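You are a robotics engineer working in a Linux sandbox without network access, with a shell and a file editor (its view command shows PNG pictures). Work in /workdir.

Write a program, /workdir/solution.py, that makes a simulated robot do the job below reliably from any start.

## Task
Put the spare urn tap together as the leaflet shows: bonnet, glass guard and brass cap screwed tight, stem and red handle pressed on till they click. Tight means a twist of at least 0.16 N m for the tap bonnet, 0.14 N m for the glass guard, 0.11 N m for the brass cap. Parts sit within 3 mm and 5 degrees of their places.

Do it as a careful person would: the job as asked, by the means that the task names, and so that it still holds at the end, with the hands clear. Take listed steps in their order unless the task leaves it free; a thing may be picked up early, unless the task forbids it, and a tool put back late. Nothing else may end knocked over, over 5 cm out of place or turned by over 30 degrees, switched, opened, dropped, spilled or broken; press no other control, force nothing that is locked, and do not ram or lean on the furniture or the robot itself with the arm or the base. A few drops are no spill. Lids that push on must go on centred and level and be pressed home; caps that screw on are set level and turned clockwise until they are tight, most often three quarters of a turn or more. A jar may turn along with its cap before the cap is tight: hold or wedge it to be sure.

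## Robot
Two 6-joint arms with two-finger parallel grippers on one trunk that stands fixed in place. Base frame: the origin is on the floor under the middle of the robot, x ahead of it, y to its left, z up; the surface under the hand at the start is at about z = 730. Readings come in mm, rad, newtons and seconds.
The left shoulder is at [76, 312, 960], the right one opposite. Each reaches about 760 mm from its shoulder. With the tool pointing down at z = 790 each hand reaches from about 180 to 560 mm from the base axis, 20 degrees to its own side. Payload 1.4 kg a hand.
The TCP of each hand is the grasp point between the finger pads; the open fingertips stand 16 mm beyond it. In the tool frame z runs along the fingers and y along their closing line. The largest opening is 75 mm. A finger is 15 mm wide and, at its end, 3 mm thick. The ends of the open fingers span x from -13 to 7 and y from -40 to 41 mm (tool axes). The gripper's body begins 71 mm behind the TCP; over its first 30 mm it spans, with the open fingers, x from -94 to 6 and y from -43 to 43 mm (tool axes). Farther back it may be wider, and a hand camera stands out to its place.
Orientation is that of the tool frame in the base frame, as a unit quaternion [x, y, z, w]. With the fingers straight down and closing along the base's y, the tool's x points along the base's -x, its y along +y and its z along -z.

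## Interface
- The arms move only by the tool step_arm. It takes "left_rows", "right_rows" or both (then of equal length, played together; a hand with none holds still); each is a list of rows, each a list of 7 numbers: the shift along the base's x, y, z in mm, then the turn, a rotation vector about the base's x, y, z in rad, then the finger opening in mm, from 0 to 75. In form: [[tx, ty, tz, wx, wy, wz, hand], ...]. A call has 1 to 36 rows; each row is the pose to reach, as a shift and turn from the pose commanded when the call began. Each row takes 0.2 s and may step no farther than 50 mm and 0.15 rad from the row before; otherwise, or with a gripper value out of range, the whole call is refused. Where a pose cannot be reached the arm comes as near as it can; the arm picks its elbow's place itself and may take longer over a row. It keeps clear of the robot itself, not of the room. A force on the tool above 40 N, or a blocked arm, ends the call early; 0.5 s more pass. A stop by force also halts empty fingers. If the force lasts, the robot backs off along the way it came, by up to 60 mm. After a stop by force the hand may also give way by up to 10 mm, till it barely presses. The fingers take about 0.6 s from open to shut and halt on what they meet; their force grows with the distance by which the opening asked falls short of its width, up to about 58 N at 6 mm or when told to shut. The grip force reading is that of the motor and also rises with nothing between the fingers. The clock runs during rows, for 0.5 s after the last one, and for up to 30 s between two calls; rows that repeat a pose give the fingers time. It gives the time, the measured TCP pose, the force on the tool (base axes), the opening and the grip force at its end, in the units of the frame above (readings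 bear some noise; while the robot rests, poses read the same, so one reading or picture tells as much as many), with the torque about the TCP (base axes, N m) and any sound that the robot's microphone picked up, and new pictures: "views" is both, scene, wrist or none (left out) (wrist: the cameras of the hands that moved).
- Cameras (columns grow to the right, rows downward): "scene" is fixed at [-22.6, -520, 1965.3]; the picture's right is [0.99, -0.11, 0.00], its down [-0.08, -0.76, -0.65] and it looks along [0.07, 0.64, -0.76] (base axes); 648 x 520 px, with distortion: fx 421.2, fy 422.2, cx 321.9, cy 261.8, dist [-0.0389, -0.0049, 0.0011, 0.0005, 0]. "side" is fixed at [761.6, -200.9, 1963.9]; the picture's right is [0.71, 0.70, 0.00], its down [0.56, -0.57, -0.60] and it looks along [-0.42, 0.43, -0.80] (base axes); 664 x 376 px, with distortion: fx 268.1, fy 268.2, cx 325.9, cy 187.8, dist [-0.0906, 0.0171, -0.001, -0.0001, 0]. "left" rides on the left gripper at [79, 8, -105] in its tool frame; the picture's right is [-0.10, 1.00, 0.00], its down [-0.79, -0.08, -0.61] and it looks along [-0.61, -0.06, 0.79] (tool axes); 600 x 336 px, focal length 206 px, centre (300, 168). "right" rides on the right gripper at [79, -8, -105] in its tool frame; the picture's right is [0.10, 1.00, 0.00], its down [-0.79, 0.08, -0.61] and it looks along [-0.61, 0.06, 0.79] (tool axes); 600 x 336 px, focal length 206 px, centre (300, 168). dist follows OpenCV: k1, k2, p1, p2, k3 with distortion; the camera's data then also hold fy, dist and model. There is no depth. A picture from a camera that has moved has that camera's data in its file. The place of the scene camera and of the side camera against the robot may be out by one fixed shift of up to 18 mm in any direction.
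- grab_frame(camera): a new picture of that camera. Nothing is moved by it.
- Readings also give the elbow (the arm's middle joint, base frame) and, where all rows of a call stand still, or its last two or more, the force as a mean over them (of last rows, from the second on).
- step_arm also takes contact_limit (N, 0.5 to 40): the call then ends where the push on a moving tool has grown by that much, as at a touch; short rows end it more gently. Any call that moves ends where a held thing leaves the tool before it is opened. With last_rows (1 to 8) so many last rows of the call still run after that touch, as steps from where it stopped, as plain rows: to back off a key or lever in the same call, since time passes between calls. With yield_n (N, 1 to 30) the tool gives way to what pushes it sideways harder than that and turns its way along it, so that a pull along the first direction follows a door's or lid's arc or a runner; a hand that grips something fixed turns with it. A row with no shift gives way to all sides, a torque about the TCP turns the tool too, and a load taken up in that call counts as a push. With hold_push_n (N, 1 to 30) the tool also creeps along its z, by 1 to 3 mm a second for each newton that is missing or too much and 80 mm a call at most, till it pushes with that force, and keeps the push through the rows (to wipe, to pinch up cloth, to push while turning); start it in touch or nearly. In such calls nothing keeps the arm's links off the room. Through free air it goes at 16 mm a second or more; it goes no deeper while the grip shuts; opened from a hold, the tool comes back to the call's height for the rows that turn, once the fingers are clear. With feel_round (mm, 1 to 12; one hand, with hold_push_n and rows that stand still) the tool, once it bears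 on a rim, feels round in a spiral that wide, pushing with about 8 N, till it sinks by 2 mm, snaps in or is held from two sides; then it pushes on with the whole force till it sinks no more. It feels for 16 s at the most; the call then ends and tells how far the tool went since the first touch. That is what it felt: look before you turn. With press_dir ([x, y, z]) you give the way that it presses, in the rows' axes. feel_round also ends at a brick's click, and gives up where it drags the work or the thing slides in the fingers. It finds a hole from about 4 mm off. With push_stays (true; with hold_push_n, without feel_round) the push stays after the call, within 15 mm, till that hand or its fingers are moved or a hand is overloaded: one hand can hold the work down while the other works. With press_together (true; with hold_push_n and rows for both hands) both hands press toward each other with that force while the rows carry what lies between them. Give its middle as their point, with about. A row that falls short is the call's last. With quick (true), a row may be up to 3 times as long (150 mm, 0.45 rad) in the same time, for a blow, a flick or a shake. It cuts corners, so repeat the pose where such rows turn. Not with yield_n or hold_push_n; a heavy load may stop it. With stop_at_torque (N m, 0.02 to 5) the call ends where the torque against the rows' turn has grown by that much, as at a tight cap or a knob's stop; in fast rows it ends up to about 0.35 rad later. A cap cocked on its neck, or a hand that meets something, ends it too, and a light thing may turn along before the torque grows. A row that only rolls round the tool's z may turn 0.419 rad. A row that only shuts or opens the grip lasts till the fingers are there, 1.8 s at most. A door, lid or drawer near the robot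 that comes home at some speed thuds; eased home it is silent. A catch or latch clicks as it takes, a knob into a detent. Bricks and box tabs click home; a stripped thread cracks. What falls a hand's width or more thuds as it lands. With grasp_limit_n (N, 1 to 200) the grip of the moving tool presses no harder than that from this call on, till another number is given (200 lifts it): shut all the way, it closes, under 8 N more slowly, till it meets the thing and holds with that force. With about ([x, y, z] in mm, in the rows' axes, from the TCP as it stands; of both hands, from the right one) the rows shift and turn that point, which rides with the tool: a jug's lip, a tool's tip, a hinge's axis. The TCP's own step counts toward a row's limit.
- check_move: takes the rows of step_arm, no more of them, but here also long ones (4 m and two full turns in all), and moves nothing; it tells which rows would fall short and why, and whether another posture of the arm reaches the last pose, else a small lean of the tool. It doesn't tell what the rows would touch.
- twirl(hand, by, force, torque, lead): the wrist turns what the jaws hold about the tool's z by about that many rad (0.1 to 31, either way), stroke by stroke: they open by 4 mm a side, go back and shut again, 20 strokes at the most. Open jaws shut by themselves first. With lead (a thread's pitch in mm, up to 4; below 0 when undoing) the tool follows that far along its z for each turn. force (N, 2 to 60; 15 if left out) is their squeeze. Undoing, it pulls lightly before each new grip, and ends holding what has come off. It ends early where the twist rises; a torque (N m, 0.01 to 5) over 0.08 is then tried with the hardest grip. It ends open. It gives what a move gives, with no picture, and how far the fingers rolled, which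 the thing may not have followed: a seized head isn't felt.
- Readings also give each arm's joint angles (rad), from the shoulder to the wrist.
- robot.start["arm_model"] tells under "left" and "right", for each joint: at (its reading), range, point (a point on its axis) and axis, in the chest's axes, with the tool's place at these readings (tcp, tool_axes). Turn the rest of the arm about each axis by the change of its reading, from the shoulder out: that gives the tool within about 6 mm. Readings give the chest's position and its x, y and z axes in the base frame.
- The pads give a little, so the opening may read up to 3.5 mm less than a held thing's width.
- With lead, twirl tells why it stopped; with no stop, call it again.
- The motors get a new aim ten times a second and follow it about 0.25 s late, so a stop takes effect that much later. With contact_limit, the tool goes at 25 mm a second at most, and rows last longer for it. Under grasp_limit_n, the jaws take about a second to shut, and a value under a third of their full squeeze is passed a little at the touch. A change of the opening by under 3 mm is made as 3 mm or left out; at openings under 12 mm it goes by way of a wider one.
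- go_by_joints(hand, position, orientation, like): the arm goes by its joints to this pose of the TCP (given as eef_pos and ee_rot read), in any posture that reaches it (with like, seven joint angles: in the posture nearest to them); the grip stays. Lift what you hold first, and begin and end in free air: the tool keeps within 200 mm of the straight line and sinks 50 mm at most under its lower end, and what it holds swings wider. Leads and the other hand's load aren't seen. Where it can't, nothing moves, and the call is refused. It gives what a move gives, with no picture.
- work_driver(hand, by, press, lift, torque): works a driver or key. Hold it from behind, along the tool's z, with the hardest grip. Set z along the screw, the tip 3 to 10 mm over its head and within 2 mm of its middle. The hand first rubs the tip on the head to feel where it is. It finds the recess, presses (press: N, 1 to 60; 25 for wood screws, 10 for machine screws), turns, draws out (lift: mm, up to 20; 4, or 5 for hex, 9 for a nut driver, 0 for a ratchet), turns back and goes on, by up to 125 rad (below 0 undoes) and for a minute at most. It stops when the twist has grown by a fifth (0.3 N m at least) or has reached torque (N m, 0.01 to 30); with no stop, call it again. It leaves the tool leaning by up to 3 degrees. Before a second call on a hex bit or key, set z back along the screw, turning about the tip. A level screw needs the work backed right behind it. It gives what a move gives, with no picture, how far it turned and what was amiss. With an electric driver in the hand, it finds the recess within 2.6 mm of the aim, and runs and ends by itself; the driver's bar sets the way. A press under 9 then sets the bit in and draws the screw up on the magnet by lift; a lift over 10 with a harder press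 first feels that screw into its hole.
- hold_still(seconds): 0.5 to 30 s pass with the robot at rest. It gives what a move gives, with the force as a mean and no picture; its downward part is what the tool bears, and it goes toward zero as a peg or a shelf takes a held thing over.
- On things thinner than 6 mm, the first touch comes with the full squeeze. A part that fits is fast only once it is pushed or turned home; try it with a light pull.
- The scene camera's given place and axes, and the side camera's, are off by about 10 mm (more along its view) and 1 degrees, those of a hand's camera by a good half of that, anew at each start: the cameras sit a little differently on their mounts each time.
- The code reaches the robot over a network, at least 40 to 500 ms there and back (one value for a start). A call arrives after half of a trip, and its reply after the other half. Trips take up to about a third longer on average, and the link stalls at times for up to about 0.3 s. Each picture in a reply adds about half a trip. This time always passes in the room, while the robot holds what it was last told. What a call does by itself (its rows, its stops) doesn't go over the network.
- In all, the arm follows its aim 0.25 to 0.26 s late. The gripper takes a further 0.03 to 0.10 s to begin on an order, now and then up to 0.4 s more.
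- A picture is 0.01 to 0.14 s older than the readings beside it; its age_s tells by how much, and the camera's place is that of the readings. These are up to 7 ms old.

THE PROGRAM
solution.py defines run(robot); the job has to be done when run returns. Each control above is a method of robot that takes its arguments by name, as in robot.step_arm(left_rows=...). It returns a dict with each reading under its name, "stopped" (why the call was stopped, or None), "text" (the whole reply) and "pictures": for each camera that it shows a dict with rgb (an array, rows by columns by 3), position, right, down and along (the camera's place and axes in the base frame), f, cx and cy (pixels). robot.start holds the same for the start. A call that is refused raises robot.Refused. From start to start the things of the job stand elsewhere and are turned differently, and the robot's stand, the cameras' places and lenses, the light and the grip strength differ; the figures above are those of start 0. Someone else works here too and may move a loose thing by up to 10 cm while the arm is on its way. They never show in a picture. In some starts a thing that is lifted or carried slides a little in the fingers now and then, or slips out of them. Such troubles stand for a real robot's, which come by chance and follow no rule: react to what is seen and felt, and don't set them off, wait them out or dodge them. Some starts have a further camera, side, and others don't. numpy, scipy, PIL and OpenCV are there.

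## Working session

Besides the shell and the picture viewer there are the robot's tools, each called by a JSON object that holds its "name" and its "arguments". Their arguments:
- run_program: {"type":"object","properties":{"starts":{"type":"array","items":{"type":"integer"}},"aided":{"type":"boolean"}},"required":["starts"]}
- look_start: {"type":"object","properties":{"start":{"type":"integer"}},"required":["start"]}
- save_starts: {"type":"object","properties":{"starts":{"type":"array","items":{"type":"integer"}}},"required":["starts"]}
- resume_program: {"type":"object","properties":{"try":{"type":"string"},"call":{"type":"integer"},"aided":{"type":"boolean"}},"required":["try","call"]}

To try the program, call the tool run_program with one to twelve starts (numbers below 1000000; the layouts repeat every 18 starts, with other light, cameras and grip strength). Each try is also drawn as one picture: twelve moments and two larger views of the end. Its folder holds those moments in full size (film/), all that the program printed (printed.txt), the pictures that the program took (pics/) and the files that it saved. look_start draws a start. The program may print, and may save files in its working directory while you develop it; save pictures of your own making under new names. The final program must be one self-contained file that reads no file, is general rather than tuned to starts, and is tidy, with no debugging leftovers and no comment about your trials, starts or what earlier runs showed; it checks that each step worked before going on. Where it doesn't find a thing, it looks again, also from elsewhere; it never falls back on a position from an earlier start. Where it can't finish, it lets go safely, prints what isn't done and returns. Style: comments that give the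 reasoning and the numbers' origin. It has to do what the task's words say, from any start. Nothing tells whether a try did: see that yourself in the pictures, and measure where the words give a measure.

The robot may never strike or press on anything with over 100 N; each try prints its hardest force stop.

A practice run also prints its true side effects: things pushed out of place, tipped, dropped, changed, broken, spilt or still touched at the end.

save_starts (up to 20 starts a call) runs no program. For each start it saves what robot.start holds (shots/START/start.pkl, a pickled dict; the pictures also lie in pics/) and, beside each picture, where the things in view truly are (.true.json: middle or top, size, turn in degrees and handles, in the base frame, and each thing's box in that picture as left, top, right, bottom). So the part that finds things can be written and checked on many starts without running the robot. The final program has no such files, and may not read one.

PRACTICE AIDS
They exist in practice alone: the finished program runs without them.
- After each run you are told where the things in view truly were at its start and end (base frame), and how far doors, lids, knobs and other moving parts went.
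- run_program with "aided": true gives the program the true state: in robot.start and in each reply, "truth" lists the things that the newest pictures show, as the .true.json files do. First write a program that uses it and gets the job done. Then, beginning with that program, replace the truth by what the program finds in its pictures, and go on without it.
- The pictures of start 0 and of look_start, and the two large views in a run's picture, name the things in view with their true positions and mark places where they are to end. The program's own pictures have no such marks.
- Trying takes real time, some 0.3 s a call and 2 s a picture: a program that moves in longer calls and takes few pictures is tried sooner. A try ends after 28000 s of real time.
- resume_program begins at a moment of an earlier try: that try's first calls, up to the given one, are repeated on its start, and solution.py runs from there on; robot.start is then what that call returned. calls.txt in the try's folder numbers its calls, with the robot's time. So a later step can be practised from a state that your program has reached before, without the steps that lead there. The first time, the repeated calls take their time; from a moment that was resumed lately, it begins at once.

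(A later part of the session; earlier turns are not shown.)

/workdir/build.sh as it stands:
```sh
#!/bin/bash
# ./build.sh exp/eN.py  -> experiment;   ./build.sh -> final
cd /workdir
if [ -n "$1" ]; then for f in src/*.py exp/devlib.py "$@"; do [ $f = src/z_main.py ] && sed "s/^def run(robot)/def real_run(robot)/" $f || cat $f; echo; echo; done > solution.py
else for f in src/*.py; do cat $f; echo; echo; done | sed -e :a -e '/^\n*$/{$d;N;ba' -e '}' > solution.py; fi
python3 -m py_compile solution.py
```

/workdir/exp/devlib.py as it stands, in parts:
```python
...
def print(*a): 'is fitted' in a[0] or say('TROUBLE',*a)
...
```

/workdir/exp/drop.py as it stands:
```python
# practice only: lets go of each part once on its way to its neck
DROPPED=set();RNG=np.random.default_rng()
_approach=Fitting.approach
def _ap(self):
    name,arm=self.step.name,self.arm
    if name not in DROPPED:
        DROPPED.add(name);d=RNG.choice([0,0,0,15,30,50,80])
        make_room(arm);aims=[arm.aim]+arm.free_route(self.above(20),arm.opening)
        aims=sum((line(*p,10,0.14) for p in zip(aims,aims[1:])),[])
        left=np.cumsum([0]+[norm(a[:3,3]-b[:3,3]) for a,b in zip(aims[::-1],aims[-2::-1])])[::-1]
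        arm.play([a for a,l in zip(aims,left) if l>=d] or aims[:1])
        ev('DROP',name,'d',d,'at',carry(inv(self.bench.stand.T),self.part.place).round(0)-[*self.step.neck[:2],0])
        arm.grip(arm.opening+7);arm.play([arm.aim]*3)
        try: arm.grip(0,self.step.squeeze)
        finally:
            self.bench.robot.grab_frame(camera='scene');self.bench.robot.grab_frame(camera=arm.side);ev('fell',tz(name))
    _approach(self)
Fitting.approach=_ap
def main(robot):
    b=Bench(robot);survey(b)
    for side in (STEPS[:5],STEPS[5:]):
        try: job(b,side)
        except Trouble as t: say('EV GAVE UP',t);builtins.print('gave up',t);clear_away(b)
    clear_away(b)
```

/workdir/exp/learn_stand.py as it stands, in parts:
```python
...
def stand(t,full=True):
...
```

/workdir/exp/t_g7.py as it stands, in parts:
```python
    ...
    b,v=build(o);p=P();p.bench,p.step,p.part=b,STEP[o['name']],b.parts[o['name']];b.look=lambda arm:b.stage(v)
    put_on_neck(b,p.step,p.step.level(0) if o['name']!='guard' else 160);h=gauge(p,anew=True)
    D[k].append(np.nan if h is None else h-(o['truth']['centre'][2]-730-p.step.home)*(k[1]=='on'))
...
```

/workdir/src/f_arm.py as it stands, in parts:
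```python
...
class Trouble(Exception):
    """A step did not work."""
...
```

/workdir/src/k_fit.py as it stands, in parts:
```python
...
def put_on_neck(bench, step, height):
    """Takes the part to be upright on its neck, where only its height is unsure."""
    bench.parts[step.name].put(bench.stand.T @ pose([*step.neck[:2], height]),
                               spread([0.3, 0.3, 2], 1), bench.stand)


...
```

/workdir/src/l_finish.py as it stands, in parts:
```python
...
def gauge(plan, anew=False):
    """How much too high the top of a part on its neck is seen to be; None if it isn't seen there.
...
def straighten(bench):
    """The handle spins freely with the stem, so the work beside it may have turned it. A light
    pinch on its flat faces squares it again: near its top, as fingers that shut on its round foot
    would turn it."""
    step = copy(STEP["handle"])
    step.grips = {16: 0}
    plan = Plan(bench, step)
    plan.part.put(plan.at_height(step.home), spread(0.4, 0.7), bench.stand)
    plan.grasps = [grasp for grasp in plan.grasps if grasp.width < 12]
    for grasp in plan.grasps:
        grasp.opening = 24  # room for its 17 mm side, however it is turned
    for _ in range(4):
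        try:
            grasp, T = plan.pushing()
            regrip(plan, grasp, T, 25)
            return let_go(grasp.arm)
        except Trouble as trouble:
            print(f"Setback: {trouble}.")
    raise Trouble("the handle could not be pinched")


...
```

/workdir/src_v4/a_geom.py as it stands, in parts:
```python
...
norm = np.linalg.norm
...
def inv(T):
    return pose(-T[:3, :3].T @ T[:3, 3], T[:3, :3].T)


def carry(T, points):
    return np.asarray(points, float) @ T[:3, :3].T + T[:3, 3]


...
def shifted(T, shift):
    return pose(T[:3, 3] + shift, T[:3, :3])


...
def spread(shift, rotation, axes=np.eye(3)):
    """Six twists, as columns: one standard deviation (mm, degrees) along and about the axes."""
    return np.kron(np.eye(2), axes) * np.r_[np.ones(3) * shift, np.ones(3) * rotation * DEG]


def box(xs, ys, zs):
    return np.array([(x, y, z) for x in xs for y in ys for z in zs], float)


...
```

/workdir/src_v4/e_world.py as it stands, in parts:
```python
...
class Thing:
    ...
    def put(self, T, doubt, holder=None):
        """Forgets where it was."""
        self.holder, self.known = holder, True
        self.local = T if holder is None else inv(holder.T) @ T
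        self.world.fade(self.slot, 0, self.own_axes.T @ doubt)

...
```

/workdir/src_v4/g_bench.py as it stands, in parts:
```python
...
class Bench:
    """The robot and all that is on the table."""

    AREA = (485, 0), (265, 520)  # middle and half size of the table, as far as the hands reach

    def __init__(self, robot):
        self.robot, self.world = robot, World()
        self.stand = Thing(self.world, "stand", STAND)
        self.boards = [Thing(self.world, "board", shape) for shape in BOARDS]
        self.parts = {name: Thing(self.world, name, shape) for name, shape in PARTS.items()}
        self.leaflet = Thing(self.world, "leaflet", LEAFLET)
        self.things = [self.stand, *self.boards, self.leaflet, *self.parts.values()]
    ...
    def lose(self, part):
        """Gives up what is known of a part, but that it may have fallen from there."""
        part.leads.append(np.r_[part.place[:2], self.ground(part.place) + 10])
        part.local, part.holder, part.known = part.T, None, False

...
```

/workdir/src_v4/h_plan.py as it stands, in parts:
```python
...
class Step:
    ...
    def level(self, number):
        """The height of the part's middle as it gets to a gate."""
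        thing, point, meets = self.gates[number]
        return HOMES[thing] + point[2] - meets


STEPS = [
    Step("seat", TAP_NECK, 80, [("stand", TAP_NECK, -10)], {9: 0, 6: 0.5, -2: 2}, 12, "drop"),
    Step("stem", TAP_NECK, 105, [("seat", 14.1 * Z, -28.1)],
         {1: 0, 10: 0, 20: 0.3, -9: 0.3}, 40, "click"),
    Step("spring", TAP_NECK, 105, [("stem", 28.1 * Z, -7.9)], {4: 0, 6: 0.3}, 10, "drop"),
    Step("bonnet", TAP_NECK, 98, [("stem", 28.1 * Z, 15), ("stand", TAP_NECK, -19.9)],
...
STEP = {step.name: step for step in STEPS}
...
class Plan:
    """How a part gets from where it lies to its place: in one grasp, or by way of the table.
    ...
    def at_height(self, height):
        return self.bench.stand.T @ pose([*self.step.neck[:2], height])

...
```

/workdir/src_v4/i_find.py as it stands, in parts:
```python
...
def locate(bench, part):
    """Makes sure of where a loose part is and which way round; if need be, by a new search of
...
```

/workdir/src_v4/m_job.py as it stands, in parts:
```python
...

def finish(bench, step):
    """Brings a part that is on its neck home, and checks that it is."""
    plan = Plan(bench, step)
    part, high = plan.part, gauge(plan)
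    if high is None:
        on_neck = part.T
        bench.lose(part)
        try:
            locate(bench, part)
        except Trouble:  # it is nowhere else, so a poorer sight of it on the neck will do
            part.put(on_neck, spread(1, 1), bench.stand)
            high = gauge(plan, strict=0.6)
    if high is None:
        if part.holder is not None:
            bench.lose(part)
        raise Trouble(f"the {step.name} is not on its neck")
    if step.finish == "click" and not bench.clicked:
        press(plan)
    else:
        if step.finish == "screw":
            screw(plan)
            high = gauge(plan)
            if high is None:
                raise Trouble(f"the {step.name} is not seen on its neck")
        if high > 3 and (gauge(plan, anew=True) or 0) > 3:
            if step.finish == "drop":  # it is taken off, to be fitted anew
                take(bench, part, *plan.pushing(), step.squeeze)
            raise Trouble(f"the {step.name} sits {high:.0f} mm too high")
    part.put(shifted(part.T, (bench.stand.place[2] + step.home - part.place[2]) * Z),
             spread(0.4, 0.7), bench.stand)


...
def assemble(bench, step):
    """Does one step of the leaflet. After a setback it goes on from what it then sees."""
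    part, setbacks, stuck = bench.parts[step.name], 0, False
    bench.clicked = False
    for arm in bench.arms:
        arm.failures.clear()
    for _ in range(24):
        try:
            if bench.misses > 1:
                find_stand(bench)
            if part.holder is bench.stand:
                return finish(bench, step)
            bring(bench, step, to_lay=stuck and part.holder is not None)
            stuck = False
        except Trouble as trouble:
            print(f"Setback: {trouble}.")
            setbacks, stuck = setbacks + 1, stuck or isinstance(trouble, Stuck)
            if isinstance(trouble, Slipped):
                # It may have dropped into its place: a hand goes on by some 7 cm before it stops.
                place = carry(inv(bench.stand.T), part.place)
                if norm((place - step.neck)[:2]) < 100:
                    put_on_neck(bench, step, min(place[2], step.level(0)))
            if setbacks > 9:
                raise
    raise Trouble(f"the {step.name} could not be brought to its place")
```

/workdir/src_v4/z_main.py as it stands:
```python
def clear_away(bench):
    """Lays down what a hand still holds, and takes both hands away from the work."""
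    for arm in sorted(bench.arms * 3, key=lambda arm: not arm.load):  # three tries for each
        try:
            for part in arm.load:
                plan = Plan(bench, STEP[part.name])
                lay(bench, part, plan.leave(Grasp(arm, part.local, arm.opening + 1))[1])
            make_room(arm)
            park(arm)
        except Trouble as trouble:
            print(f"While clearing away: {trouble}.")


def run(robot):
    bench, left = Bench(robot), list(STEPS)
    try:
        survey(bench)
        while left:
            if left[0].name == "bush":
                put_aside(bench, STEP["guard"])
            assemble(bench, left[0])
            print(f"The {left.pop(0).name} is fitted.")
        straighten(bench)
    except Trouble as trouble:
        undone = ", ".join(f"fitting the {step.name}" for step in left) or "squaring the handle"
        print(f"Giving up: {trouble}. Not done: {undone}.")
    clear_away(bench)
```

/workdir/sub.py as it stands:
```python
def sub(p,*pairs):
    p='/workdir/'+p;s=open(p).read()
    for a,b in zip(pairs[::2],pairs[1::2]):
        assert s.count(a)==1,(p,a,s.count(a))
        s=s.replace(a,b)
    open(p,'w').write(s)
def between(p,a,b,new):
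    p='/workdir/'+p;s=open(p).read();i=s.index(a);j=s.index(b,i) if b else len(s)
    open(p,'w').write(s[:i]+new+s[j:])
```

```bash
cd /workdir; cat > /tmp/e1.py <<'EOF'
from sub import *
sub('src/m_job.py',
'''def finish(bench, step):
    """Brings a part that is on its neck home, and checks that it is."""
    plan = Plan(bench, step)
    part, high = plan.part, gauge(plan)
    if high is None:
        on_neck = part.T
        bench.lose(part)
        try:
            locate(bench, part)
        except Trouble:  # it is nowhere else, so a poorer sight of it on the neck will do
            part.put(on_neck, spread(1, 1), bench.stand)
            high = gauge(plan, strict=0.6)
    if high is None:
        if part.holder is not None:
            bench.lose(part)
        raise Trouble(f"the {step.name} is not on its neck")
''',
'''class Fallen(Trouble):
    """A part has come down beside its neck."""


def seek_on_neck(plan):
    """How much too high a part is that should be on its neck. If it isn't seen there, it is sought
    on the stand's plate and on the table, and at last wherever it could hang on its way down."""
    bench, part, high = plan.bench, plan.part, gauge(plan)
    if high is None:
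        bench.lose(part)
        part.leads += [*carry(bench.stand.T, box((-40, 40), (0,), (24,)))]
        try:
            locate(bench, part)
        except Trouble:
            for height in plan.step.home, plan.step.level(0):
                put_on_neck(bench, plan.step, height)
                high = gauge(plan)
                if high is not None:
                    return high
            bench.lose(part)
        raise Fallen(f"the {part.name} is not on its neck")
    return high


def finish(bench, step):
    """Brings a part that is on its neck home, and checks that it is."""
    plan = Plan(bench, step)
    part, high = plan.part, seek_on_neck(plan)
''',
'''        if high > 3 and (gauge(plan, anew=True) or 0) > 3:
''',
'''        if high > 2.5 and (gauge(plan, anew=True) or 0) > 2.5:  # the task allows 3 mm
''',
'''    part.put(shifted(part.T, (bench.stand.place[2] + step.home - part.place[2]) * Z),
             spread(0.4, 0.7), bench.stand)
''',
'''    part.put(plan.at_height(step.home), spread(0.4, 0.7), bench.stand)
''',
'''    part, setbacks, stuck = bench.parts[step.name], 0, False
    bench.clicked = False
    for arm in bench.arms:
        arm.failures.clear()
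''',
'''    part, setbacks, stuck = bench.parts[step.name], 0, False
    below = STEP.get(step.gates[0][0])
''',
'''            if isinstance(trouble, Slipped):
                # It may have dropped into its place: a hand goes on by some 7 cm before it stops.
                place = carry(inv(bench.stand.T), part.place)
                if norm((place - step.neck)[:2]) < 100:
                    put_on_neck(bench, step, min(place[2], step.level(0)))
            if setbacks > 9:
                raise
''',
'''            if setbacks > 9:
                raise
            if isinstance(trouble, Slipped):
                # It may have dropped into its place: a hand goes on by some 7 cm before it stops.
                if norm((carry(inv(bench.stand.T), part.place) - step.neck)[:2]) < 100:
                    put_on_neck(bench, step, step.home if step.finish == "drop" else step.level(-1))
            if isinstance(trouble, Fallen) and below and below.finish == "drop":
                assemble(bench, below)  # that one sits loose, and may have been knocked out
''')
sub('src/z_main.py',
'''            assemble(bench, left[0])
''',
'''            bench.clicked = False
            for arm in bench.arms:
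                arm.failures.clear()
            assemble(bench, left[0])
''',
'''        undone = ", ".join(f"fitting the {step.name}" for step in left) or "squaring the handle"
        print(f"Giving up: {trouble}. Not done: {undone}.")
''',
'''        undone = ", ".join(f"fitting the {step.name}" for step in STEPS
                           if step in left or bench.parts[step.name].holder is not bench.stand)
        print(f"Giving up: {trouble}. Not done: {undone or 'squaring the handle'}.")
''')
sub('src/g_bench.py','AREA = (485, 0), (265, 520)','AREA = (468, 0), (282, 520)')
EOF
python3 /tmp/e1.py; cat exp/devlib.py | head -150; cat exp/all.py; cat exp/t_g4.py | head -60
```

```text
# ---- development only: logging and truth
import pickle, builtins, traceback, time, resource
cv2.setNumThreads(0)
_f=open('out.txt','a')
def print(*a): 'is fitted' in a[0] or say('TROUBLE',*a)
def say(*a): builtins.print(*a,file=_f,flush=True)
np.set_printoptions(suppress=True,precision=2,linewidth=200)
TRUTH={};VIEWS=[];B=[];START=[];RECS=[]
NAMES={'seat':'silicone seat','stem':'tap stem','spring':'tap spring','bonnet':'tap bonnet','handle':'red tap handle','bush':'rubber bush','tube':'sight glass tube','guard':'glass guard','cap':'brass cap','stand':'tap service stand'}
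class Spy:
    def __init__(s,robot):
        s.robot=robot;s.start=robot.start;s.Refused=robot.Refused;s.n=0;s.tr(robot.start)
    def tr(s,r):
        for t in r.get('truth',[]) or []:
            o=TRUTH.get(t['name'])
            if o and norm(np.array(o['centre'])-t['centre'])>4 and not any(NAMES[p.name]==t['name'] for a in (B[0].arms if B else []) for p in a.load): say('    TRUTH moved',t['name'],o['centre'],t['centre'],'tilt',t['tilt'])
            TRUTH[t['name']]=t
    def __getattr__(s,name):
        def f(**k):
            r=getattr(s.robot,name)(**k);s.n+=1;s.last=r
            if name!='grab_frame':
                h=k.get('hand') or ('left' if 'left_rows' in k else 'right');rows=k.get(h+'_rows')
                opt={a:(np.round(b,2).tolist() if not isinstance(b,str) else b) for a,b in k.items() if not a.endswith('_rows') and a!='hand'}
                extra=[l for l in r['text'].split('\n') if l and not l.startswith(('left_','right_','time_s','chest')) and 'joints allow' not in l]
                say(f'  #{s.n} t{r["time_s"]:.0f} {name[:4]} {h[0]}',(len(rows),np.round(rows[-1],1).tolist()) if rows else '',opt or '','p',np.array(r[h+'_eef_pos']),'F',np.array(r[h+'_force']),'T',np.array(r[h+'_torque']),'op',r[h+'_opening'],r[h+'_grasp_force'],r['stopped'] or '',extra or '',lag(h,k,r))
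            s.tr(r);return r
        return f
def lag(h,k,r):
    if not B or h+'_rows' not in k: return ''
    a=B[0].arms[h=='right'];t=twist_to(moved(a.aim,np.array(k[h+'_rows'][-1][:6])),read_pose(r,h));return 'lag '+str((t*[1,1,1,57,57,57]).round(1))
def tru(n):
    t=TRUTH.get(NAMES[n]);return t and (t['centre'],t['yaw'],t['tilt'])
def show(T): return f'{T[:3,3].round(1)} z{T[:3,2].round(2)} yaw{heading(T[:3,0])/DEG:.1f}'
def keep(view,name,items=(),c=None,r=60,size=400):
    im=np.clip(255*(np.maximum(view.image,0)/1.35)**0.7,0,255).astype('uint8')[...,::-1].copy()
    if c is None: s=size/600*1.5;M=np.array([[-s,0,599*s],[0,-s,335*s]]);wh=(int(600*s),int(336*s))
    else:
        d=norm(c-view.T[:3,3]);s=size/2/(r*view.f/d);u=view.project(c);M=np.array([[-s,0,size/2+s*u[0]],[0,-s,size/2+s*u[1]]]);wh=(size,size)
    o=cv2.warpAffine(im,M,wh,flags=cv2.INTER_CUBIC)
    for shape,T in items:
        e=Edges(shape,T,view,120 if shape is not STAND else 600)
        for uv,ou in zip(e.uv,e.outer):
            x,y=np.round(M@[uv[0],uv[1],1]).astype(int)
            if 0<=x<o.shape[1] and 0<=y<o.shape[0]: o[y:y+2,x:x+2]=(0,255,0) if ou else (255,0,255)
    VIEWS.append(name);cv2.imwrite(f'v{name}.jpg',o)
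def run(robot):
    t0=time.time();START.append({k:v for k,v in robot.start.items()})
    try: main(Spy(robot))
    except Exception: say(traceback.format_exc());builtins.print(traceback.format_exc()[-200:])
    say('real',round(time.time()-t0),'cpu',round(time.process_time()),'MB',resource.getrusage(0).ru_maxrss//1000)
    if B: refresh(B[0]);pickle.dump(RECS,open('recs.pkl','wb'))
def refresh(b):
    for c in b.cameras:
        if hasattr(c,'rec') and (c.rec['n']>=b.robot.n-12 or b.robot.n<60):
            c.rec['T']=c.T;c.rec['things']={t.name+str(k)*(t.name=='board'):(t.T,t.holder is b.stand) for k,t in enumerate([*b.boards,b.stand,*b.parts.values(),b.leaflet]) if t.known}
_bi=Bench.__init__
def _b(self,robot): _bi(self,robot);B.append(self)
Bench.__init__=_b
_snap=Bench.snap
def _s(self,arm):
    refresh(self);v=_snap(self,arm);v.n=self.robot.n;v.side=arm.side;o=self.other(arm);p=self.robot.last['pictures'][arm.side]
    v.rec=dict(n=v.n,side=arm.side,pic={k:p[k] for k in('f','cx','cy')},T=v.T,truth=dict(TRUTH),hands=[(round(2*arm.opening)/2,v.hands[0][1]),(round(o.opening),v.hands[1][1])],tag='',things={});RECS.append(v.rec);v.camera.rec=v.rec;return v
Bench.snap=_s
def checkpoint(b,name):
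    th=b.world.things;ix=lambda h:None if h is None else ('a',b.arms.index(h)) if h in b.arms else ('t',th.index(h))
    D=dict(n=b.robot.n,mean=b.world.mean,cov=b.world.cov,things=[(t.name,t.slot,t.local,t.known,ix(t.holder),getattr(t,'leads',[])) for t in th],arms=[(a.aim,a.reading,a.ordered) for a in b.arms],start=START[0],views=[th.index(c) for c in b.cameras],truth=TRUTH)
    pickle.dump(D,open(f'ck_{name}.pkl','wb'));say('CHECKPOINT',name,'call',b.robot.n)
def restore(robot,path):
    D=pickle.load(open(path,'rb'));now=robot.start;robot.start=D['start'];b=Bench(robot);th=b.world.things;robot.n=D['n'];TRUTH.update(D['truth']);START[0]=D['start']
    old=all(x[0]!='leaflet' for x in D['things']);th=[t for t in th if not(old and t.name=='leaflet')]
    for t,(name,slot,local,known,h,leads) in zip(th,D['things']):
        t.slot,t.local,t.known,t.leads=slot,local,known,leads;t.holder=None if h is None else b.arms[h[1]] if h[0]=='a' else th[h[1]]
    b.world.mean,b.world.cov=D['mean'],D['cov']
    if old: b.leaflet.slot=b.world.claim(6)
    for a,(aim,reading,ordered) in zip(b.arms,D['arms']): a.aim,a.reading,a.ordered=aim,reading,ordered;a.note(now)
    b.cameras=[th[k] for k in D['views']];b.last_view=View(D['start']['pictures']['left'],np.eye(4))
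    return b
_sight=Bench.sight
def _si(self,view,thing,*a,**k):
    T0=thing.T;f=_sight(self,view,thing,*a,**k)
    if thing.name in PARTS:
        say(f'    sight {view.side[0]} {thing.name} sup{f.support:.2f} seen{f.seen:.2f}','' if f.good else 'BAD','moved',(twist_to(T0,thing.T)*[1,1,1,57,57,57]).round(1),'err',err(self,thing))
        self.stage(view);keep(view,f'{view.n:04d}{view.side[0]}_{thing.name}{f.support:.2f}',[(thing.shape,thing.T)]+[(STAND,self.stand.T)]*bool(norm(thing.place-self.stand.place)<230),thing.place,thing.shape.radius+22,300)
    return f
Bench.sight=_si
def err(b,thing):
    t=TRUTH.get(NAMES[thing.name]);s=TRUTH.get(NAMES['stand'])
    if not t or not s: return ''
    return f"{(thing.place-carry(b.stand.T,[0,3,46])+s['centre']-t['centre']).round(1)} tilt{angle(thing.T[:3,2],Z)/DEG:.0f}:{t['tilt']} z{t['centre'][2]-730:.0f}"
def al(g): return f'{g.arm.side[0]} a{np.arctan2(-g.held[0,2],-g.held[2,2])/DEG:.0f} {g.held[:3,3].round(0)} w{g.width:.0f}'
def wrapm(cls,name,after):
    o=getattr(cls,name)
    def f(self,*a,**k): r=o(self,*a,**k);after(self,r,*a);return r
    setattr(cls,name,f)
def wrapf(name,after):
    o=globals()[name]
    def f(*a,**k): r=o(*a,**k);after(r,*a);return r
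    globals()[name]=f
def tz(n):
    t=tru(n);s=TRUTH.get(NAMES['stand'])
    if not t: return ''
    c,sn=np.cos(s['yaw']*DEG),np.sin(s['yaw']*DEG);d=np.array(t[0])-s['centre'];nk=next(x for x in STEPS if x.name==n).neck
    return f"true({c*d[0]+sn*d[1]:.0f},{-sn*d[0]+c*d[1]+3-nk[1]:.0f},z{t[0][2]-730:.0f} yaw{wrap((t[1]-s['yaw'])*DEG)/DEG:.0f} tilt{t[2]})"
def ev(*a): say('EV',f'#{B[0].robot.n}',*a)
wrapm(Plan,'cheapest',lambda s,r,*a:setattr(s,'cost',r[0]))
wrapm(Plan,'take',lambda s,r,*a:ev('take',al(r[0]),f'cost{s.cost:.1f}'))
wrapm(Plan,'pushing',lambda s,r:ev('pushing',al(r[0])))
wrapm(Plan,'turning',lambda s,r:ev('turning',al(r[0]),len(r[1])))
wrapm(Fitting,'descend',lambda s,r,place,meets,until:ev('descend',s.height<meets-2.5,f'h{s.height:.1f} gate{meets:.1f} until{until:.1f}'))
wrapm(Fitting,'enter',lambda s,r,*a:ev('entered',f'h{s.height:.1f}',tz(s.step.name)))
wrapm(Fitting,'post_observer',lambda s,r,p:ev('observer',s.observer and round(norm(s.observer.camera.place-p)),al(s.grasp)))
wrapm(Fitting,'run',lambda s,r:checkpoint(s.bench,s.step.name+'_on'))
wrapf('locate',lambda r,b,p:ev('located',p.place.round(0),err(b,p)))
wrapf('lay',lambda r,b,p,T:ev('laid'))
wrapf('gauge',lambda r,pl,*a:ev('gauge',r and round(r,1),tz(pl.step.name)))
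wrapf('press',lambda r,pl:ev('pressed'))
wrapf('stroke',lambda r,pl,g,sp:say('   stroke',round(r[0]),bool(r[1]),'z est%.1f'%pl.part.local[2,3],tz(pl.step.name),'stand',TRUTH.get(NAMES['stand'],{}).get('centre'),TRUTH.get(NAMES['stand'],{}).get('yaw'),pl.bench.stand.place.round(1),'%.1f'%(heading(pl.bench.stand.T[:3,0])/DEG)))
wrapf('screw',lambda r,pl:ev('screwed'))
def pre(name,before):
    o=globals()[name]
    def f(*a,**k): before(*a);return o(*a,**k)
    globals()[name]=f
pre('assemble',lambda b,st:say('EV =====',st.name));wrapf('assemble',lambda r,b,st:checkpoint(b,st.name))
pre('put_aside',lambda b,st:say('EV ===== aside'));wrapf('put_aside',lambda r,b,st:checkpoint(b,'aside'))
wrapf('survey',lambda r,b:(say([(n,err(b,p) if p.known else None) for n,p in b.parts.items()]),checkpoint(b,'survey')))
def job(b,steps):
    for st in steps:
        if st.name=='bush': put_aside(b,STEPS[7])
        assemble(b,st)
    say('EV ALL DONE')
def main(robot): real_run(robot)
exec(open('/workdir/exp/offline.py').read())
import sys,collections
def build(o):
    b=Bench(Fake(start(0)));b.stand.put(o['stand'],spread(.1,.01))
    for n,T in o['on'].items(): b.parts[n].put(T,spread(.1,.1),b.stand)
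    v=View({**o['pic'],'rgb':cv2.imread(o['file'])[...,::-1]},o['T']);v.camera=Thing(b.world,'view',None);v.camera.put(o['T'],spread(.3,.07))
    v.hands=[(gripper(o['hands'][0][0]),o['hands'][0][1]),(bulk(o['hands'][1][0]),o['hands'][1][1])];v.arm=0;return b,b.stage(v)
def colour(view,part):
    pts=carry(part.T,part.shape.skin);eye=view.T[:3,3]
    pts=pts[part.shape.first_hit(carry(inv(part.T),eye),part.shape.skin)>1-1/norm(eye-part.place)]
    pts=pts[view.open_to(pts,part.shape)]
    if len(pts)<3: return np.nan,np.nan,0
    uv=view.project(pts)[None]
    return sample(view.likeness(part.shape.materials[0]),uv).mean(),np.percentile(sample(view.tones[0],uv),25),len(pts)
if __name__=='__main__':
  D=collections.defaultdict(list)
  for o in pickle.load(open('exp/gset.pkl','rb')):
    if len(D[o['name'],o['state']])>=45: continue
    b,v=build(o);st=STEP[o['name']];p=b.parts[st.name];at=lambda h:b.stand.T@pose([*st.neck[:2],h])
    hs=np.arange(st.home,st.home+12,4);p.put(at(hs.mean()),spread([.3,.3,6],1),b.stand)
    f=b.sight(v,p,0.0,map(at,hs));h=p.place[2]-730-st.home
    if f.seen<0.15: continue
    D[o['name'],o['state']].append((f.support,h,*colour(v,p)[:2],o['d'][4:]+'#%d'%o['n']))
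  for k in sorted(D):
    a=np.array([x[:4] for x in D[k]])
    if not len(a): continue
    q=[0,5,25,50] if k[1]=='on' else [50,75,95,100]
    print(k,len(a),'sup',np.percentile(a[:,0],q).round(2),'col',np.nanpercentile(a[:,2],q).round(2),'light',np.nanpercentile(a[:,3],q).round(2))
    if k[1]=='off': print('     ',[tuple(np.round(x[:4],2).tolist()) for x in sorted(D[k],reverse=True)[:4]])
```

```bash
cd /workdir; cat src/f_arm.py; cat src/e_world.py
```

```text
# ----------------------------------------------------------------------------------------------
# An arm: where its tool truly is, and how to bring it somewhere
# ----------------------------------------------------------------------------------------------
TOUCH = 3.2  # N upward; the joints' friction makes up to 2.5 N of that reading


class Trouble(Exception):
    """A step did not work."""


class Blocked(Trouble):
    """An arm could not get somewhere."""


class Stuck(Trouble):
    """A part can't be fitted in the way that it is held."""


class Slipped(Trouble):
    """A part has left the hand."""


def off_beam(corners):
    """The gap to the beam that bears the shoulders; its front edge is at x = 165, z = 890."""
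    return np.maximum(corners[..., 0] - 165, corners[..., 2] - 890).min(-1)


def read_pose(reply, side):
    return pose(reply[side + "_eef_pos"], Rotation.from_quat(reply[side + "_ee_rot"]).as_matrix())


def camera_pose(picture):
    axes = np.array([picture["right"], picture["down"], picture["along"]]).T
    return pose(picture["position"], Rotation.from_matrix(axes).as_matrix())


def line(A, B, step=25, swing_step=0.1):
    """Poses along the straight way from A to B, without A."""
    twist = twist_to(A, B)
    count = int(max(norm(twist[:3]) / step, norm(twist[3:]) / swing_step) + 0.999) or 1
    return [moved(A, twist * k / count) for k in range(1, count + 1)]


class Arm:
    """aim is the pose last ordered, reading the one that the robot tells, and T the true one."""

    UNEVEN = spread(0.8, 0.15)  # what the error model leaves over, from posture to posture

    def __init__(self, bench, side):
        self.bench, self.world, self.side = bench, bench.world, side
        start = bench.robot.start
        self.sign = 1 if side == "left" else -1
        first, second = start["arm_model"][side]["point"][:2]
        self.chain = Chain(np.array(start["chest position"]) + [first[0], first[1], second[2]])
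        self.aim = self.reading = read_pose(start, side)
        self.home = pose([270, self.sign * 380, 930], facing(0))
        self.failures = []  # poses in which something went wrong, each with a cost of trying again
        self.model = self.world.claim(self.chain.error_twists(self.reading).shape[1])
        self.rest = self.world.claim(6)
        self.world.fade(self.rest, 0, self.UNEVEN)
        self.ordered = 75.0
        self.note(start)
        self.camera = Thing(self.world, "camera", None)
        mount = self.T @ inv(self.reading) @ camera_pose(start["pictures"][side])
        self.camera.put(mount, spread([3.5, 3.5, 8], 0.35, mount[:3, :3]), self)

    def note(self, reply):
        reading = read_pose(reply, self.side)
        twist = twist_to(self.reading, reading)
        kept = np.exp(-norm(twist[:3]) / 80 - norm(twist[3:]) / (25 * DEG))
        self.world.fade(self.rest, kept, np.sqrt(1 - kept ** 2) * self.UNEVEN)
        self.reading, self.errors = reading, self.chain.error_twists(reading)
        self.opening = reply[self.side + "_opening"]
        self.force = np.array(reply[self.side + "_force"])
        self.torque = np.array(reply[self.side + "_torque"])

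    @property
    def T(self):
        mean = self.world.mean
        return moved(self.reading, self.errors @ mean[self.model] + mean[self.rest])

    @property
    def place(self):
        return self.T[:3, 3]

    @property
    def slopes(self):
        J = np.zeros((6, len(self.world.mean)))
        J[:, self.model], J[:, self.rest] = self.errors, np.eye(6)
        return J

    @property
    def shape(self):
        return gripper(round(2 * self.opening) / 2)

    @property
    def load(self):
        """The parts in this hand."""
        return [part for part in self.bench.parts.values() if part.holder is self]

    def error_at(self, reading):
        mean = self.world.mean
        return self.chain.error_twists(reading) @ mean[self.model] + mean[self.rest]

    def reading_at(self, T):
        """What the arm will read when its tool is truly at T."""
        reading = T
        for _ in range(3):
            reading = moved(T, -self.error_at(reading))
        return reading

    def room(self, T):
        return self.chain.room(self.chain.solve(self.reading_at(T)))

    def azimuth(self, point):
        return heading(point - self.chain.base)

    def play(self, aims, opening=None, **options):
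        """Sends poses, in the terms of the readings, as rows. Returns the last reply."""
        self.ordered = self.ordered if opening is None else float(np.clip(opening, 0, 75))
        # 20 rows of 0.14 rad stay under half a turn, beyond which rotation vectors jump.
        while True:
            twists = [twist_to(self.aim, aim) for aim in aims[:36]]
            count = next((k for k, t in enumerate(twists) if norm(t[3:]) > 2), len(twists))
            rows = [[*map(float, twist), self.ordered] for twist in twists[:count]]
            reply = self.bench.call("step_arm", **{self.side + "_rows": rows}, **options)
            self.aim, aims = aims[count - 1], aims[count:]
            reply["short"] = self.side + " hand out of reach" in reply["text"] and self.astray()
            if reply["stopped"] or reply["short"]:
                self.aim, aims = self.reading, []  # the robot takes back the rest of the order
            for arm in self.bench.arms:
                arm.check_load(arm is self and "left the tool" in (reply["stopped"] or ""))
            if not aims:
                return reply

    def check_load(self, felt):
        """Notices that a part has slipped out; even the stem keeps the fingers 6 mm apart."""
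        for part in self.load:
            if self.opening < 3:
                self.bench.lose(part)
                raise Slipped(f"the {part.name} slipped out of the hand")
            if felt:  # the robot also stops for a part that only gives way between the fingers
                self.play([self.aim] * 3)  # time for them to shut, if they are empty
                raise Stuck(f"the {part.name} has turned in the hand")

    def astray(self):
        """Whether the tool is farther from its order than friction leaves it in free air."""
        lag = twist_to(self.aim, self.reading)
        return norm(lag[:3]) > 6 or norm(lag[3:]) > 2 * DEG

    def grip(self, opening, force=200):
        self.play([self.aim], opening, grasp_limit_n=force)

    def sweep(self, A, B):
        """Poses from A to B with all joints turning evenly, without A."""
        first, last = self.chain.solve(np.array([A, B]), strict=False)
        for count in range(1, 200):
            way = [self.chain.forward(q)[0] for q in np.linspace(first, last, count + 1)]
            steps = np.array([twist_to(*pair) for pair in zip(way, way[1:])])
            if norm(steps[:, :3], axis=1).max() < 40 and norm(steps[:, 3:], axis=1).max() < 0.12:
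                return way[1:-1] + [B]

    def slide(self, T, step=20, opening=None, **options):
        """Goes straight to the true pose T."""
        return self.play(line(self.aim, self.reading_at(T), step), opening, **options)

    def correct(self, T, **options):
        """Adds to the order what the tool lacks to be at the true pose T."""
        return self.play(line(self.aim, moved(self.aim, twist_to(self.T, T)), 5, 0.05), **options)

    def settle(self, T):
        """The joints stick and slip, so each small move ends some 0.7 mm beside its aim. Moves
        are made till one happens to end right over or under T."""
        for _ in range(8):
            error = twist_to(self.T, T)
            if norm(error[:2]) < 0.5 and norm(error[3:]) < 0.7 * DEG:
                return
            self.correct(shifted(T, -0.5 * error[2] * Z))

    def glide(self, T, step=3.0, touch=TOUCH):
        """Goes straight to T in short moves, each of which makes up for the one before. A joint
        that turns back may overshoot by 3 mm, so each further try is content with less. Returns
        whether it got there, rather than touching something below on the way."""
        way = [(point, 0.6) for point in line(self.T, T, step)]
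        for point, near in way + [(T, near) for near in (0.6, 1.2, 1.8, 2.2, 2.6)]:
            if norm(self.place - T[:3, 3]) < near:
                break
            if self.correct(point)["stopped"]:
                raise Trouble(f"the {self.side} arm was stopped")
            if self.force[2] > touch:
                return False
        return True

    def sink(self, T, step, push):
        """Goes straight down to T, unless that takes more than this push. Near a touch only the
        height is ordered: sideways orders would pile up, and then flick the tool aside."""
        touched = np.inf
        for _ in range(int((self.place[2] - T[2, 3]) / step) + 12):
            left = self.place[2] - T[2, 3]
            if left < 0.6 or self.force[2] > push:
                break
            if self.force[2] > TOUCH:
                touched = self.place[2]
            if self.place[2] > touched - 2:
                self.play([shifted(self.aim, -1.2 * Z)])
            else:
                self.correct(shifted(T, max(0, left - step) * Z))
        return self.force[2] <= push

    def relax(self):
        """Stops pressing on what is below."""
        for _ in range(8):
            if self.force[2] < 2:
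                return
            self.play([shifted(self.aim, 1.5 * Z)])

    def body(self, T):
        """Balls (x, y, z, radius) that cover the hand and the forearm."""
        joints = self.chain.forward(self.chain.solve(T, strict=False))[1]
        hand = [(-4, 0, 0, 30), (-25, 0, -40, 52), (-44, 0, -85, 62), (-44, 0, -150, 45),
                (75, 0, -110, 34), (30, 0, -110, 25)]
        return np.vstack([np.c_[carry(T, np.array(hand)[:, :3]), np.array(hand)[:, 3]],
                          np.c_[np.linspace(joints[2], joints[3], 5), [48] * 5]])

    def apart(self, T, bodies):
        """The least gap between this arm at T and the balls of the other."""
        mine = self.body(T)
        return (norm(mine[:, None, :3] - bodies[:, :3], axis=2) - mine[:, 3:] - bodies[:, 3]).min()

    @cached_property
    def parked(self):
        return self.body(self.home)

    def clearance(self, T, opening, things, load=(), floor=TABLE + 30, above=0):
        """The least gap of the hand at T, and of its load, from things and from a floor that is
        high enough to spare parts whose place isn't known."""
        gap, hand = np.inf, [(bulk(round(opening)), T), (WRIST_MOTOR, self.chain.motor(T))]
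        for shape, place in hand + [(part.shape, T @ part.local) for part in load]:
            corners = carry(place, shape.corners)
            gap = min(gap, corners[:, 2].min() - floor, off_beam(corners))
            low, high = corners.min(0) - 30, corners.max(0) + 30
            for thing in things:
                points = carry(thing.T, thing.shape.skin)
                points = points[((points > low) & (points < high)).all(1) & (points[:, 2] > above)]
                if len(points):
                    gap = min(gap, shape.distance(carry(inv(place), points)).min())
                    if not above:
                        gap = min(gap, thing.shape.distance(carry(inv(thing.T), corners)).min())
        return gap

    def route(self, goal, rise):
        """Orders that lead up, across and down to goal, bent where a joint would pass its end."""
        def allowed(P):
            q = self.chain.solve(P, strict=False)
            return self.chain.forward(np.clip(q, JOINT_LOW + 0.07, JOINT_HIGH - 0.07))[0]

        level = min(self.aim[2, 3], goal[2, 3]) + rise
        A, B = (shifted(end, max(0, level - end[2, 3]) * Z) for end in (self.aim, goal))
        way = line(self.aim, A, 25) + self.sweep(allowed(A), allowed(B)) + line(B, goal, 25)
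        return [allowed(P) for P in way[:-1]] + [goal]

    def free_route(self, T, opening):
        """The route to the true pose T that rises just high enough to touch nothing."""
        things, load, other = self.bench.obstacles(), self.load, self.bench.other(self)
        bodies, goal = other.body(other.T), self.reading_at(T)

        def gap(P):
            return min(self.clearance(P, opening, things, load), self.apart(P, bodies))

        ends = [(end[:3, 3], gap(end)) for end in (moved(self.aim, self.error_at(self.aim)), T)]
        best, way = -10, None
        for rise in (0, 30, 60, 100, 150, 200, 260):
            aims = self.route(goal, rise)
            poses = [moved(aim, self.error_at(aim)) for aim in aims]
            # 15 mm to spare are wanted, but near its ends the way can't have much more than they.
            spare = min(gap(P) - min(15, *(there - 1 + norm(P[:3, 3] - end) / 4
                                           for end, there in ends)) for P in poses)
            if spare > best:
                best, way = spare, aims
            if spare > 0:
                break
        if way is None:
            raise Blocked(f"the {self.side} arm has no free way")
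        return way

    def travel(self, T, opening=None):
        """Goes to the true pose T through free air; on from there, if a row falls short."""
        self.failures.append((T, 6))  # unless it gets there
        for _ in range(3):
            aims = [self.aim] + self.free_route(T, max(self.opening, opening or 0))
            reply = self.play(sum((line(*pair, 45, 0.14) for pair in zip(aims, aims[1:])), []),
                              opening)
            if reply["stopped"] or not reply["short"]:
                break
        if reply["stopped"] or reply["short"]:
            raise Blocked(f"the {self.side} arm was stopped on its way")
        self.failures.pop()
        if self.astray():  # after a stop, the order isn't known exactly
            self.aim = self.reading
# ----------------------------------------------------------------------------------------------
# What is known about the bench. The readings of the arms are off by up to 20 mm and 6 degrees,
# so one Kalman filter estimates those errors together with the poses of all things.
# ----------------------------------------------------------------------------------------------
class World:
    """The filter's state: the errors of the arms, and a small twist on each thing's pose."""

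    def __init__(self):
        self.mean, self.cov = np.zeros(0), np.zeros((0, 0))
        self.things = []

    def claim(self, count):
        """Room in the state for more unknowns, each with a deviation of 1."""
        first = len(self.mean)
        self.mean = np.r_[self.mean, np.zeros(count)]
        self.cov = block_diag(self.cov, np.eye(count))
        return slice(first, first + count)

    def fade(self, slot, kept, doubt):
        """Keeps only a share of what is known of six unknowns, and adds new doubt to them."""
        self.mean[slot] *= kept
        self.cov[slot] *= kept
        self.cov[:, slot] *= kept
        self.cov[slot, slot] += doubt @ doubt.T

    @staticmethod
    def between(thing, other):
        """How the twist of a thing against another depends on the state."""
        return thing.slopes - lever(thing.T[:3, 3] - other.T[:3, 3]) @ other.slopes

    def doubt(self, thing, other):
        J = self.between(thing, other)
        values, vectors = np.linalg.eigh(J @ self.cov @ J.T)
        return vectors * np.sqrt(np.maximum(values, 0))

    def fit(self, thing, view, start=None):
        """Fits a thing in a view, seeking as widely as its doubt asks for."""
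        doubt = self.doubt(thing, view.camera)
        wander = np.hypot(norm(doubt[:3].T @ view.T[:3, :2], 2),
                          norm(doubt[3:], 2) * thing.shape.radius)
        pixels = 2.5 * wander * view.f / norm(thing.place - view.T[:3, 3])
        reaches = [r for r in (24, 17, 12, 9, 7, 5, 4) if r < pixels] + [3, 2, 1.5, 1.5]
        return Fit(thing.shape, [view], thing.T, doubt, start, reaches)

    def learn(self, thing, camera, fit, own=False):
        """Takes a fit into the state."""
        sight = thing.T[:3, 3] - camera.T[:3, 3]
        far, shape = norm(sight), thing.shape
        # Edges lie some 0.2 px off with light and blur. That tells most on the distance, which
        # comes from the size in the picture (f is 206 px).
        slim = np.ptp(shape.corners[:, 0]) / 2
        across, along = far / 800, far * far / 1000 / slim
        if own:  # what a hand's own camera sees in the hand is off in the same way every time
            along *= 4
        floor = spread([across, across, along], 0.08 + np.array([along / 2, along / 2, across])
                       / shape.radius / DEG, swing(Z, sight))
        damp = np.linalg.inv(np.eye(6) + fit.information @ floor @ floor.T)
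        H = damp @ fit.information
        pull = damp @ (fit.pull + fit.information @ twist_to(thing.T, fit.T))
        J = self.between(thing, camera)
        shared = self.cov @ J.T
        gain = shared @ np.linalg.inv(np.eye(6) + H @ J @ shared)
        self.mean += gain @ pull
        self.cov -= gain @ H @ shared.T
        self.cov = (self.cov + self.cov.T) / 2
        for each in self.things:
            each.local = moved(each.local, self.mean[each.slot])
            self.mean[each.slot] = 0


class Thing:
    """Something with an estimated pose T. It rides on its holder, or else stays in the room."""

    def __init__(self, world, name, shape):
        self.world, self.name, self.shape = world, name, shape
        self.slot = world.claim(6)
        self.holder, self.local, self.known = None, np.eye(4), False
        self.leads, self.missed = [], []  # other places where it may be, and where it wasn't
        world.things.append(self)

    @property
    def T(self):
        return self.local if self.holder is None else self.holder.T @ self.local

    @property
    def place(self):
        return self.T[:3, 3]

    @property
    def own_axes(self):
        """Turns a twist in the holder's axes into one in the base's."""
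        return np.eye(6) if self.holder is None else np.kron(np.eye(2), self.holder.T[:3, :3])

    @property
    def slopes(self):
        J = np.zeros((6, len(self.world.mean)))
        if self.holder is not None:
            J = lever(self.place - self.holder.place) @ self.holder.slopes
        J[:, self.slot] += self.own_axes
        return J

    def put(self, T, doubt, holder=None):
        """Forgets where it was."""
        self.holder, self.known = holder, True
        self.local = T if holder is None else inv(holder.T) @ T
        self.world.fade(self.slot, 0, self.own_axes.T @ doubt)

    def loosen(self, doubt):
        """It may have moved by so much."""
        self.world.fade(self.slot, 1, self.own_axes.T @ doubt)

    def mark(self, other):
        """Stays where another thing is now, and shares its doubt."""
        J, cov = other.slopes, self.world.cov
        self.local, rows = other.T, J @ cov
        cov[self.slot], cov[:, self.slot] = rows, rows.T
        cov[self.slot, self.slot] = rows @ J.T
```

```bash
cd /workdir; cat exp/offline.py | head -20; sed -i "s/p.step.level(0) if o\['name'\]!='guard' else 160/p.step.home+float(sys.argv[1]) if p.step.finish=='drop' else p.step.level(-1)/" exp/t_g7.py; export OMP_NUM_THREADS=1; nproc; ./build.sh exp/all.py; (python3 exp/t_g7.py 0 > /tmp/g0.txt 2>&1 & python3 exp/t_g7.py 6 > /tmp/g6.txt 2>&1 ; wait); cat /tmp/g0.txt; echo; cat /tmp/g6.txt; cp final_v4.py solution.py
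```

```text
exec(open('/workdir/dev.py').read())
NAMES={'seat':'silicone seat','stem':'tap stem','spring':'tap spring','bonnet':'tap bonnet','handle':'red tap handle','bush':'rubber bush','tube':'sight glass tube','guard':'glass guard','cap':'brass cap','stand':'tap service stand'}
class Fake:
    def __init__(s,st): s.start=st
def load(d,name='views.pkl'):
    D=pickle.load(open(f'/workdir/runs/{d}/{name}','rb'));b=Bench(Fake(start(0)))
    b.stand.put(D['stand'],spread(.1,.01))
    for t,T in zip(b.boards,D['boards']): t.put(T,spread(.1,.01))
    vs=[];cache={}
    for e in D['views']:
        v=View(e['pic'],e['T']);v.camera=Thing(b.world,'view',None) if len(vs)<20 else type('C',(),{})()
        if len(vs)<20: v.camera.put(e['T'],spread(.4,.1))
        else: v.camera.T=e['T']
        v.hands=[]
        for so,T in e['hands']:
            k=(len(so),so[0][1].tobytes())
            if k not in cache: cache[k]=Shape(so)
            v.hands.append((cache[k],T))
        v.truth,v.side,v.n,v.tag=e['truth'],e['side'],e['n'],e['tag'];v.arm=0;b.stage(v);vs.append(v)
    return b,vs
1
('bonnet', 'off') 26 seen 0 []
('bonnet', 'on') 42 seen 42 [-1.3 -1.1 -0.6  0.1  0.7]
('bush', 'cocked') 19 seen 18 [1.7 2.9 5.6 8.8 9.4]
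('bush', 'off') 70 seen 0 []
('bush', 'on') 22 seen 22 [-1.3 -1.2 -0.6 -0.  -0. ]
('cap', 'off') 39 seen 0 []
('cap', 'on') 40 seen 40 [-1.5 -1.2 -0.2  0.5  0.9]
('guard', 'off') 25 seen 0 []
('guard', 'on') 39 seen 39 [-7.3 -1.5 -0.3  0.7  0.9]
('handle', 'off') 42 seen 0 []
('handle', 'on') 70 seen 69 [-1.5 -1.1 -0.3  0.6  6.6]
('seat', 'cocked') 2 seen 2 [ 9.3 -2.9]
('seat', 'off') 67 seen 0 []
('seat', 'on') 32 seen 32 [-4.2 -4.  -1.1 -0.3 -0.2]
('spring', 'off') 33 seen 0 []
('spring', 'on') 26 seen 26 [-2.3 -1.7 -0.7  0.1  0.1]
('stem', 'off') 39 seen 0 []
('stem', 'on') 33 seen 33 [-2.1 -1.3 -0.5  0.1  1.4]
('tube', 'off') 24 seen 0 []
('tube', 'on') 25 seen 25 [-1.6 -0.9 -0.1  1.   1.7]

('bonnet', 'off') 26 seen 0 []
('bonnet', 'on') 42 seen 42 [-1.3 -1.1 -0.6  0.1  0.7]
('bush', 'cocked') 19 seen 18 [2.4 3.1 5.7 8.8 9.4]
('bush', 'off') 70 seen 0 []
('bush', 'on') 22 seen 22 [-1.3 -1.2 -0.6 -0.   0.1]
('cap', 'off') 39 seen 0 []
('cap', 'on') 40 seen 40 [-1.5 -1.2 -0.2  0.5  0.9]
('guard', 'off') 25 seen 0 []
('guard', 'on') 39 seen 39 [-7.3 -1.5 -0.3  0.7  0.9]
('handle', 'off') 42 seen 0 []
('handle', 'on') 70 seen 69 [-1.5 -1.1 -0.3  0.6  6.6]
('seat', 'cocked') 2 seen 2 [ 9.4 10.6]
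('seat', 'off') 67 seen 1 [16.6]
('seat', 'on') 32 seen 32 [-4.2 -4.  -1.1 -0.2  0.3]
('spring', 'off') 33 seen 0 []
('spring', 'on') 26 seen 25 [-2.2 -1.6 -0.4  0.2  5.3]
('stem', 'off') 39 seen 0 []
('stem', 'on') 33 seen 33 [-2.1 -1.3 -0.5  0.1  1.4]
('tube', 'off') 24 seen 0 []
('tube', 'on') 25 seen 25 [-1.6 -0.9 -0.1  1.   1.7]
```

```bash
cd /workdir; python3 - <<'EOF'
from sub import *
sub('exp/devlib.py',"""        assemble(b,st)
""","""        b.clicked=False
        for a in b.arms: a.failures.clear()
        assemble(b,st)
""")
EOF
./build.sh exp/drop.py; cat exp/ev.sh exp/sum.sh; df -h /workdir | tail -1
```

```text
#!/bin/bash
# ev.sh RUNPREFIX [pattern] [exclude] : event lines of all starts of a run
for d in /workdir/runs/$1*; do echo "## $(basename $d)"; grep -a "${2:-^EV\|^TROUBLE\|Trouble:\|Error\|^real}" $d/out.txt | grep -av "${3:-XXX}" | sed 's/^EV //; s/  */ /g; s/\[ /[/g; s/\. / /g; s/\.\]/]/g; s/TROUBLE Setback:/!!/' | cut -c1-120 | uniq -c | sed 's/^ *1 //'; done
#!/bin/bash
# sum.sh RUN : only the notable events
/workdir/exp/ev.sh $1 "^EV\|^TROUBLE\|Trouble:\|Error\|^real\|TRUTH moved" "descend True\|observer\|located\|pushing\|turning\|pressed\|screwed\|EV #[0-9]* take\|entered\|laid\|gauge -\?[0-2]\.\|gauge [4-6]\..*z1\(04\|36\|82\) \|gate107\|gate139\|gate186\|TRUTH moved [a-z ]* \[\([0-9]*\)\.0, [-0-9.]*, [89][0-9.]*\] \[[0-9.]*, [-0-9.]*, [89]" | awk '/^=====/{h=h" "substr($2,1,3);next}{if(h!=""){print "="h;h=""};print}' | cut -c1-110
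/dev/vda        252G   11G   71G  14% /
```

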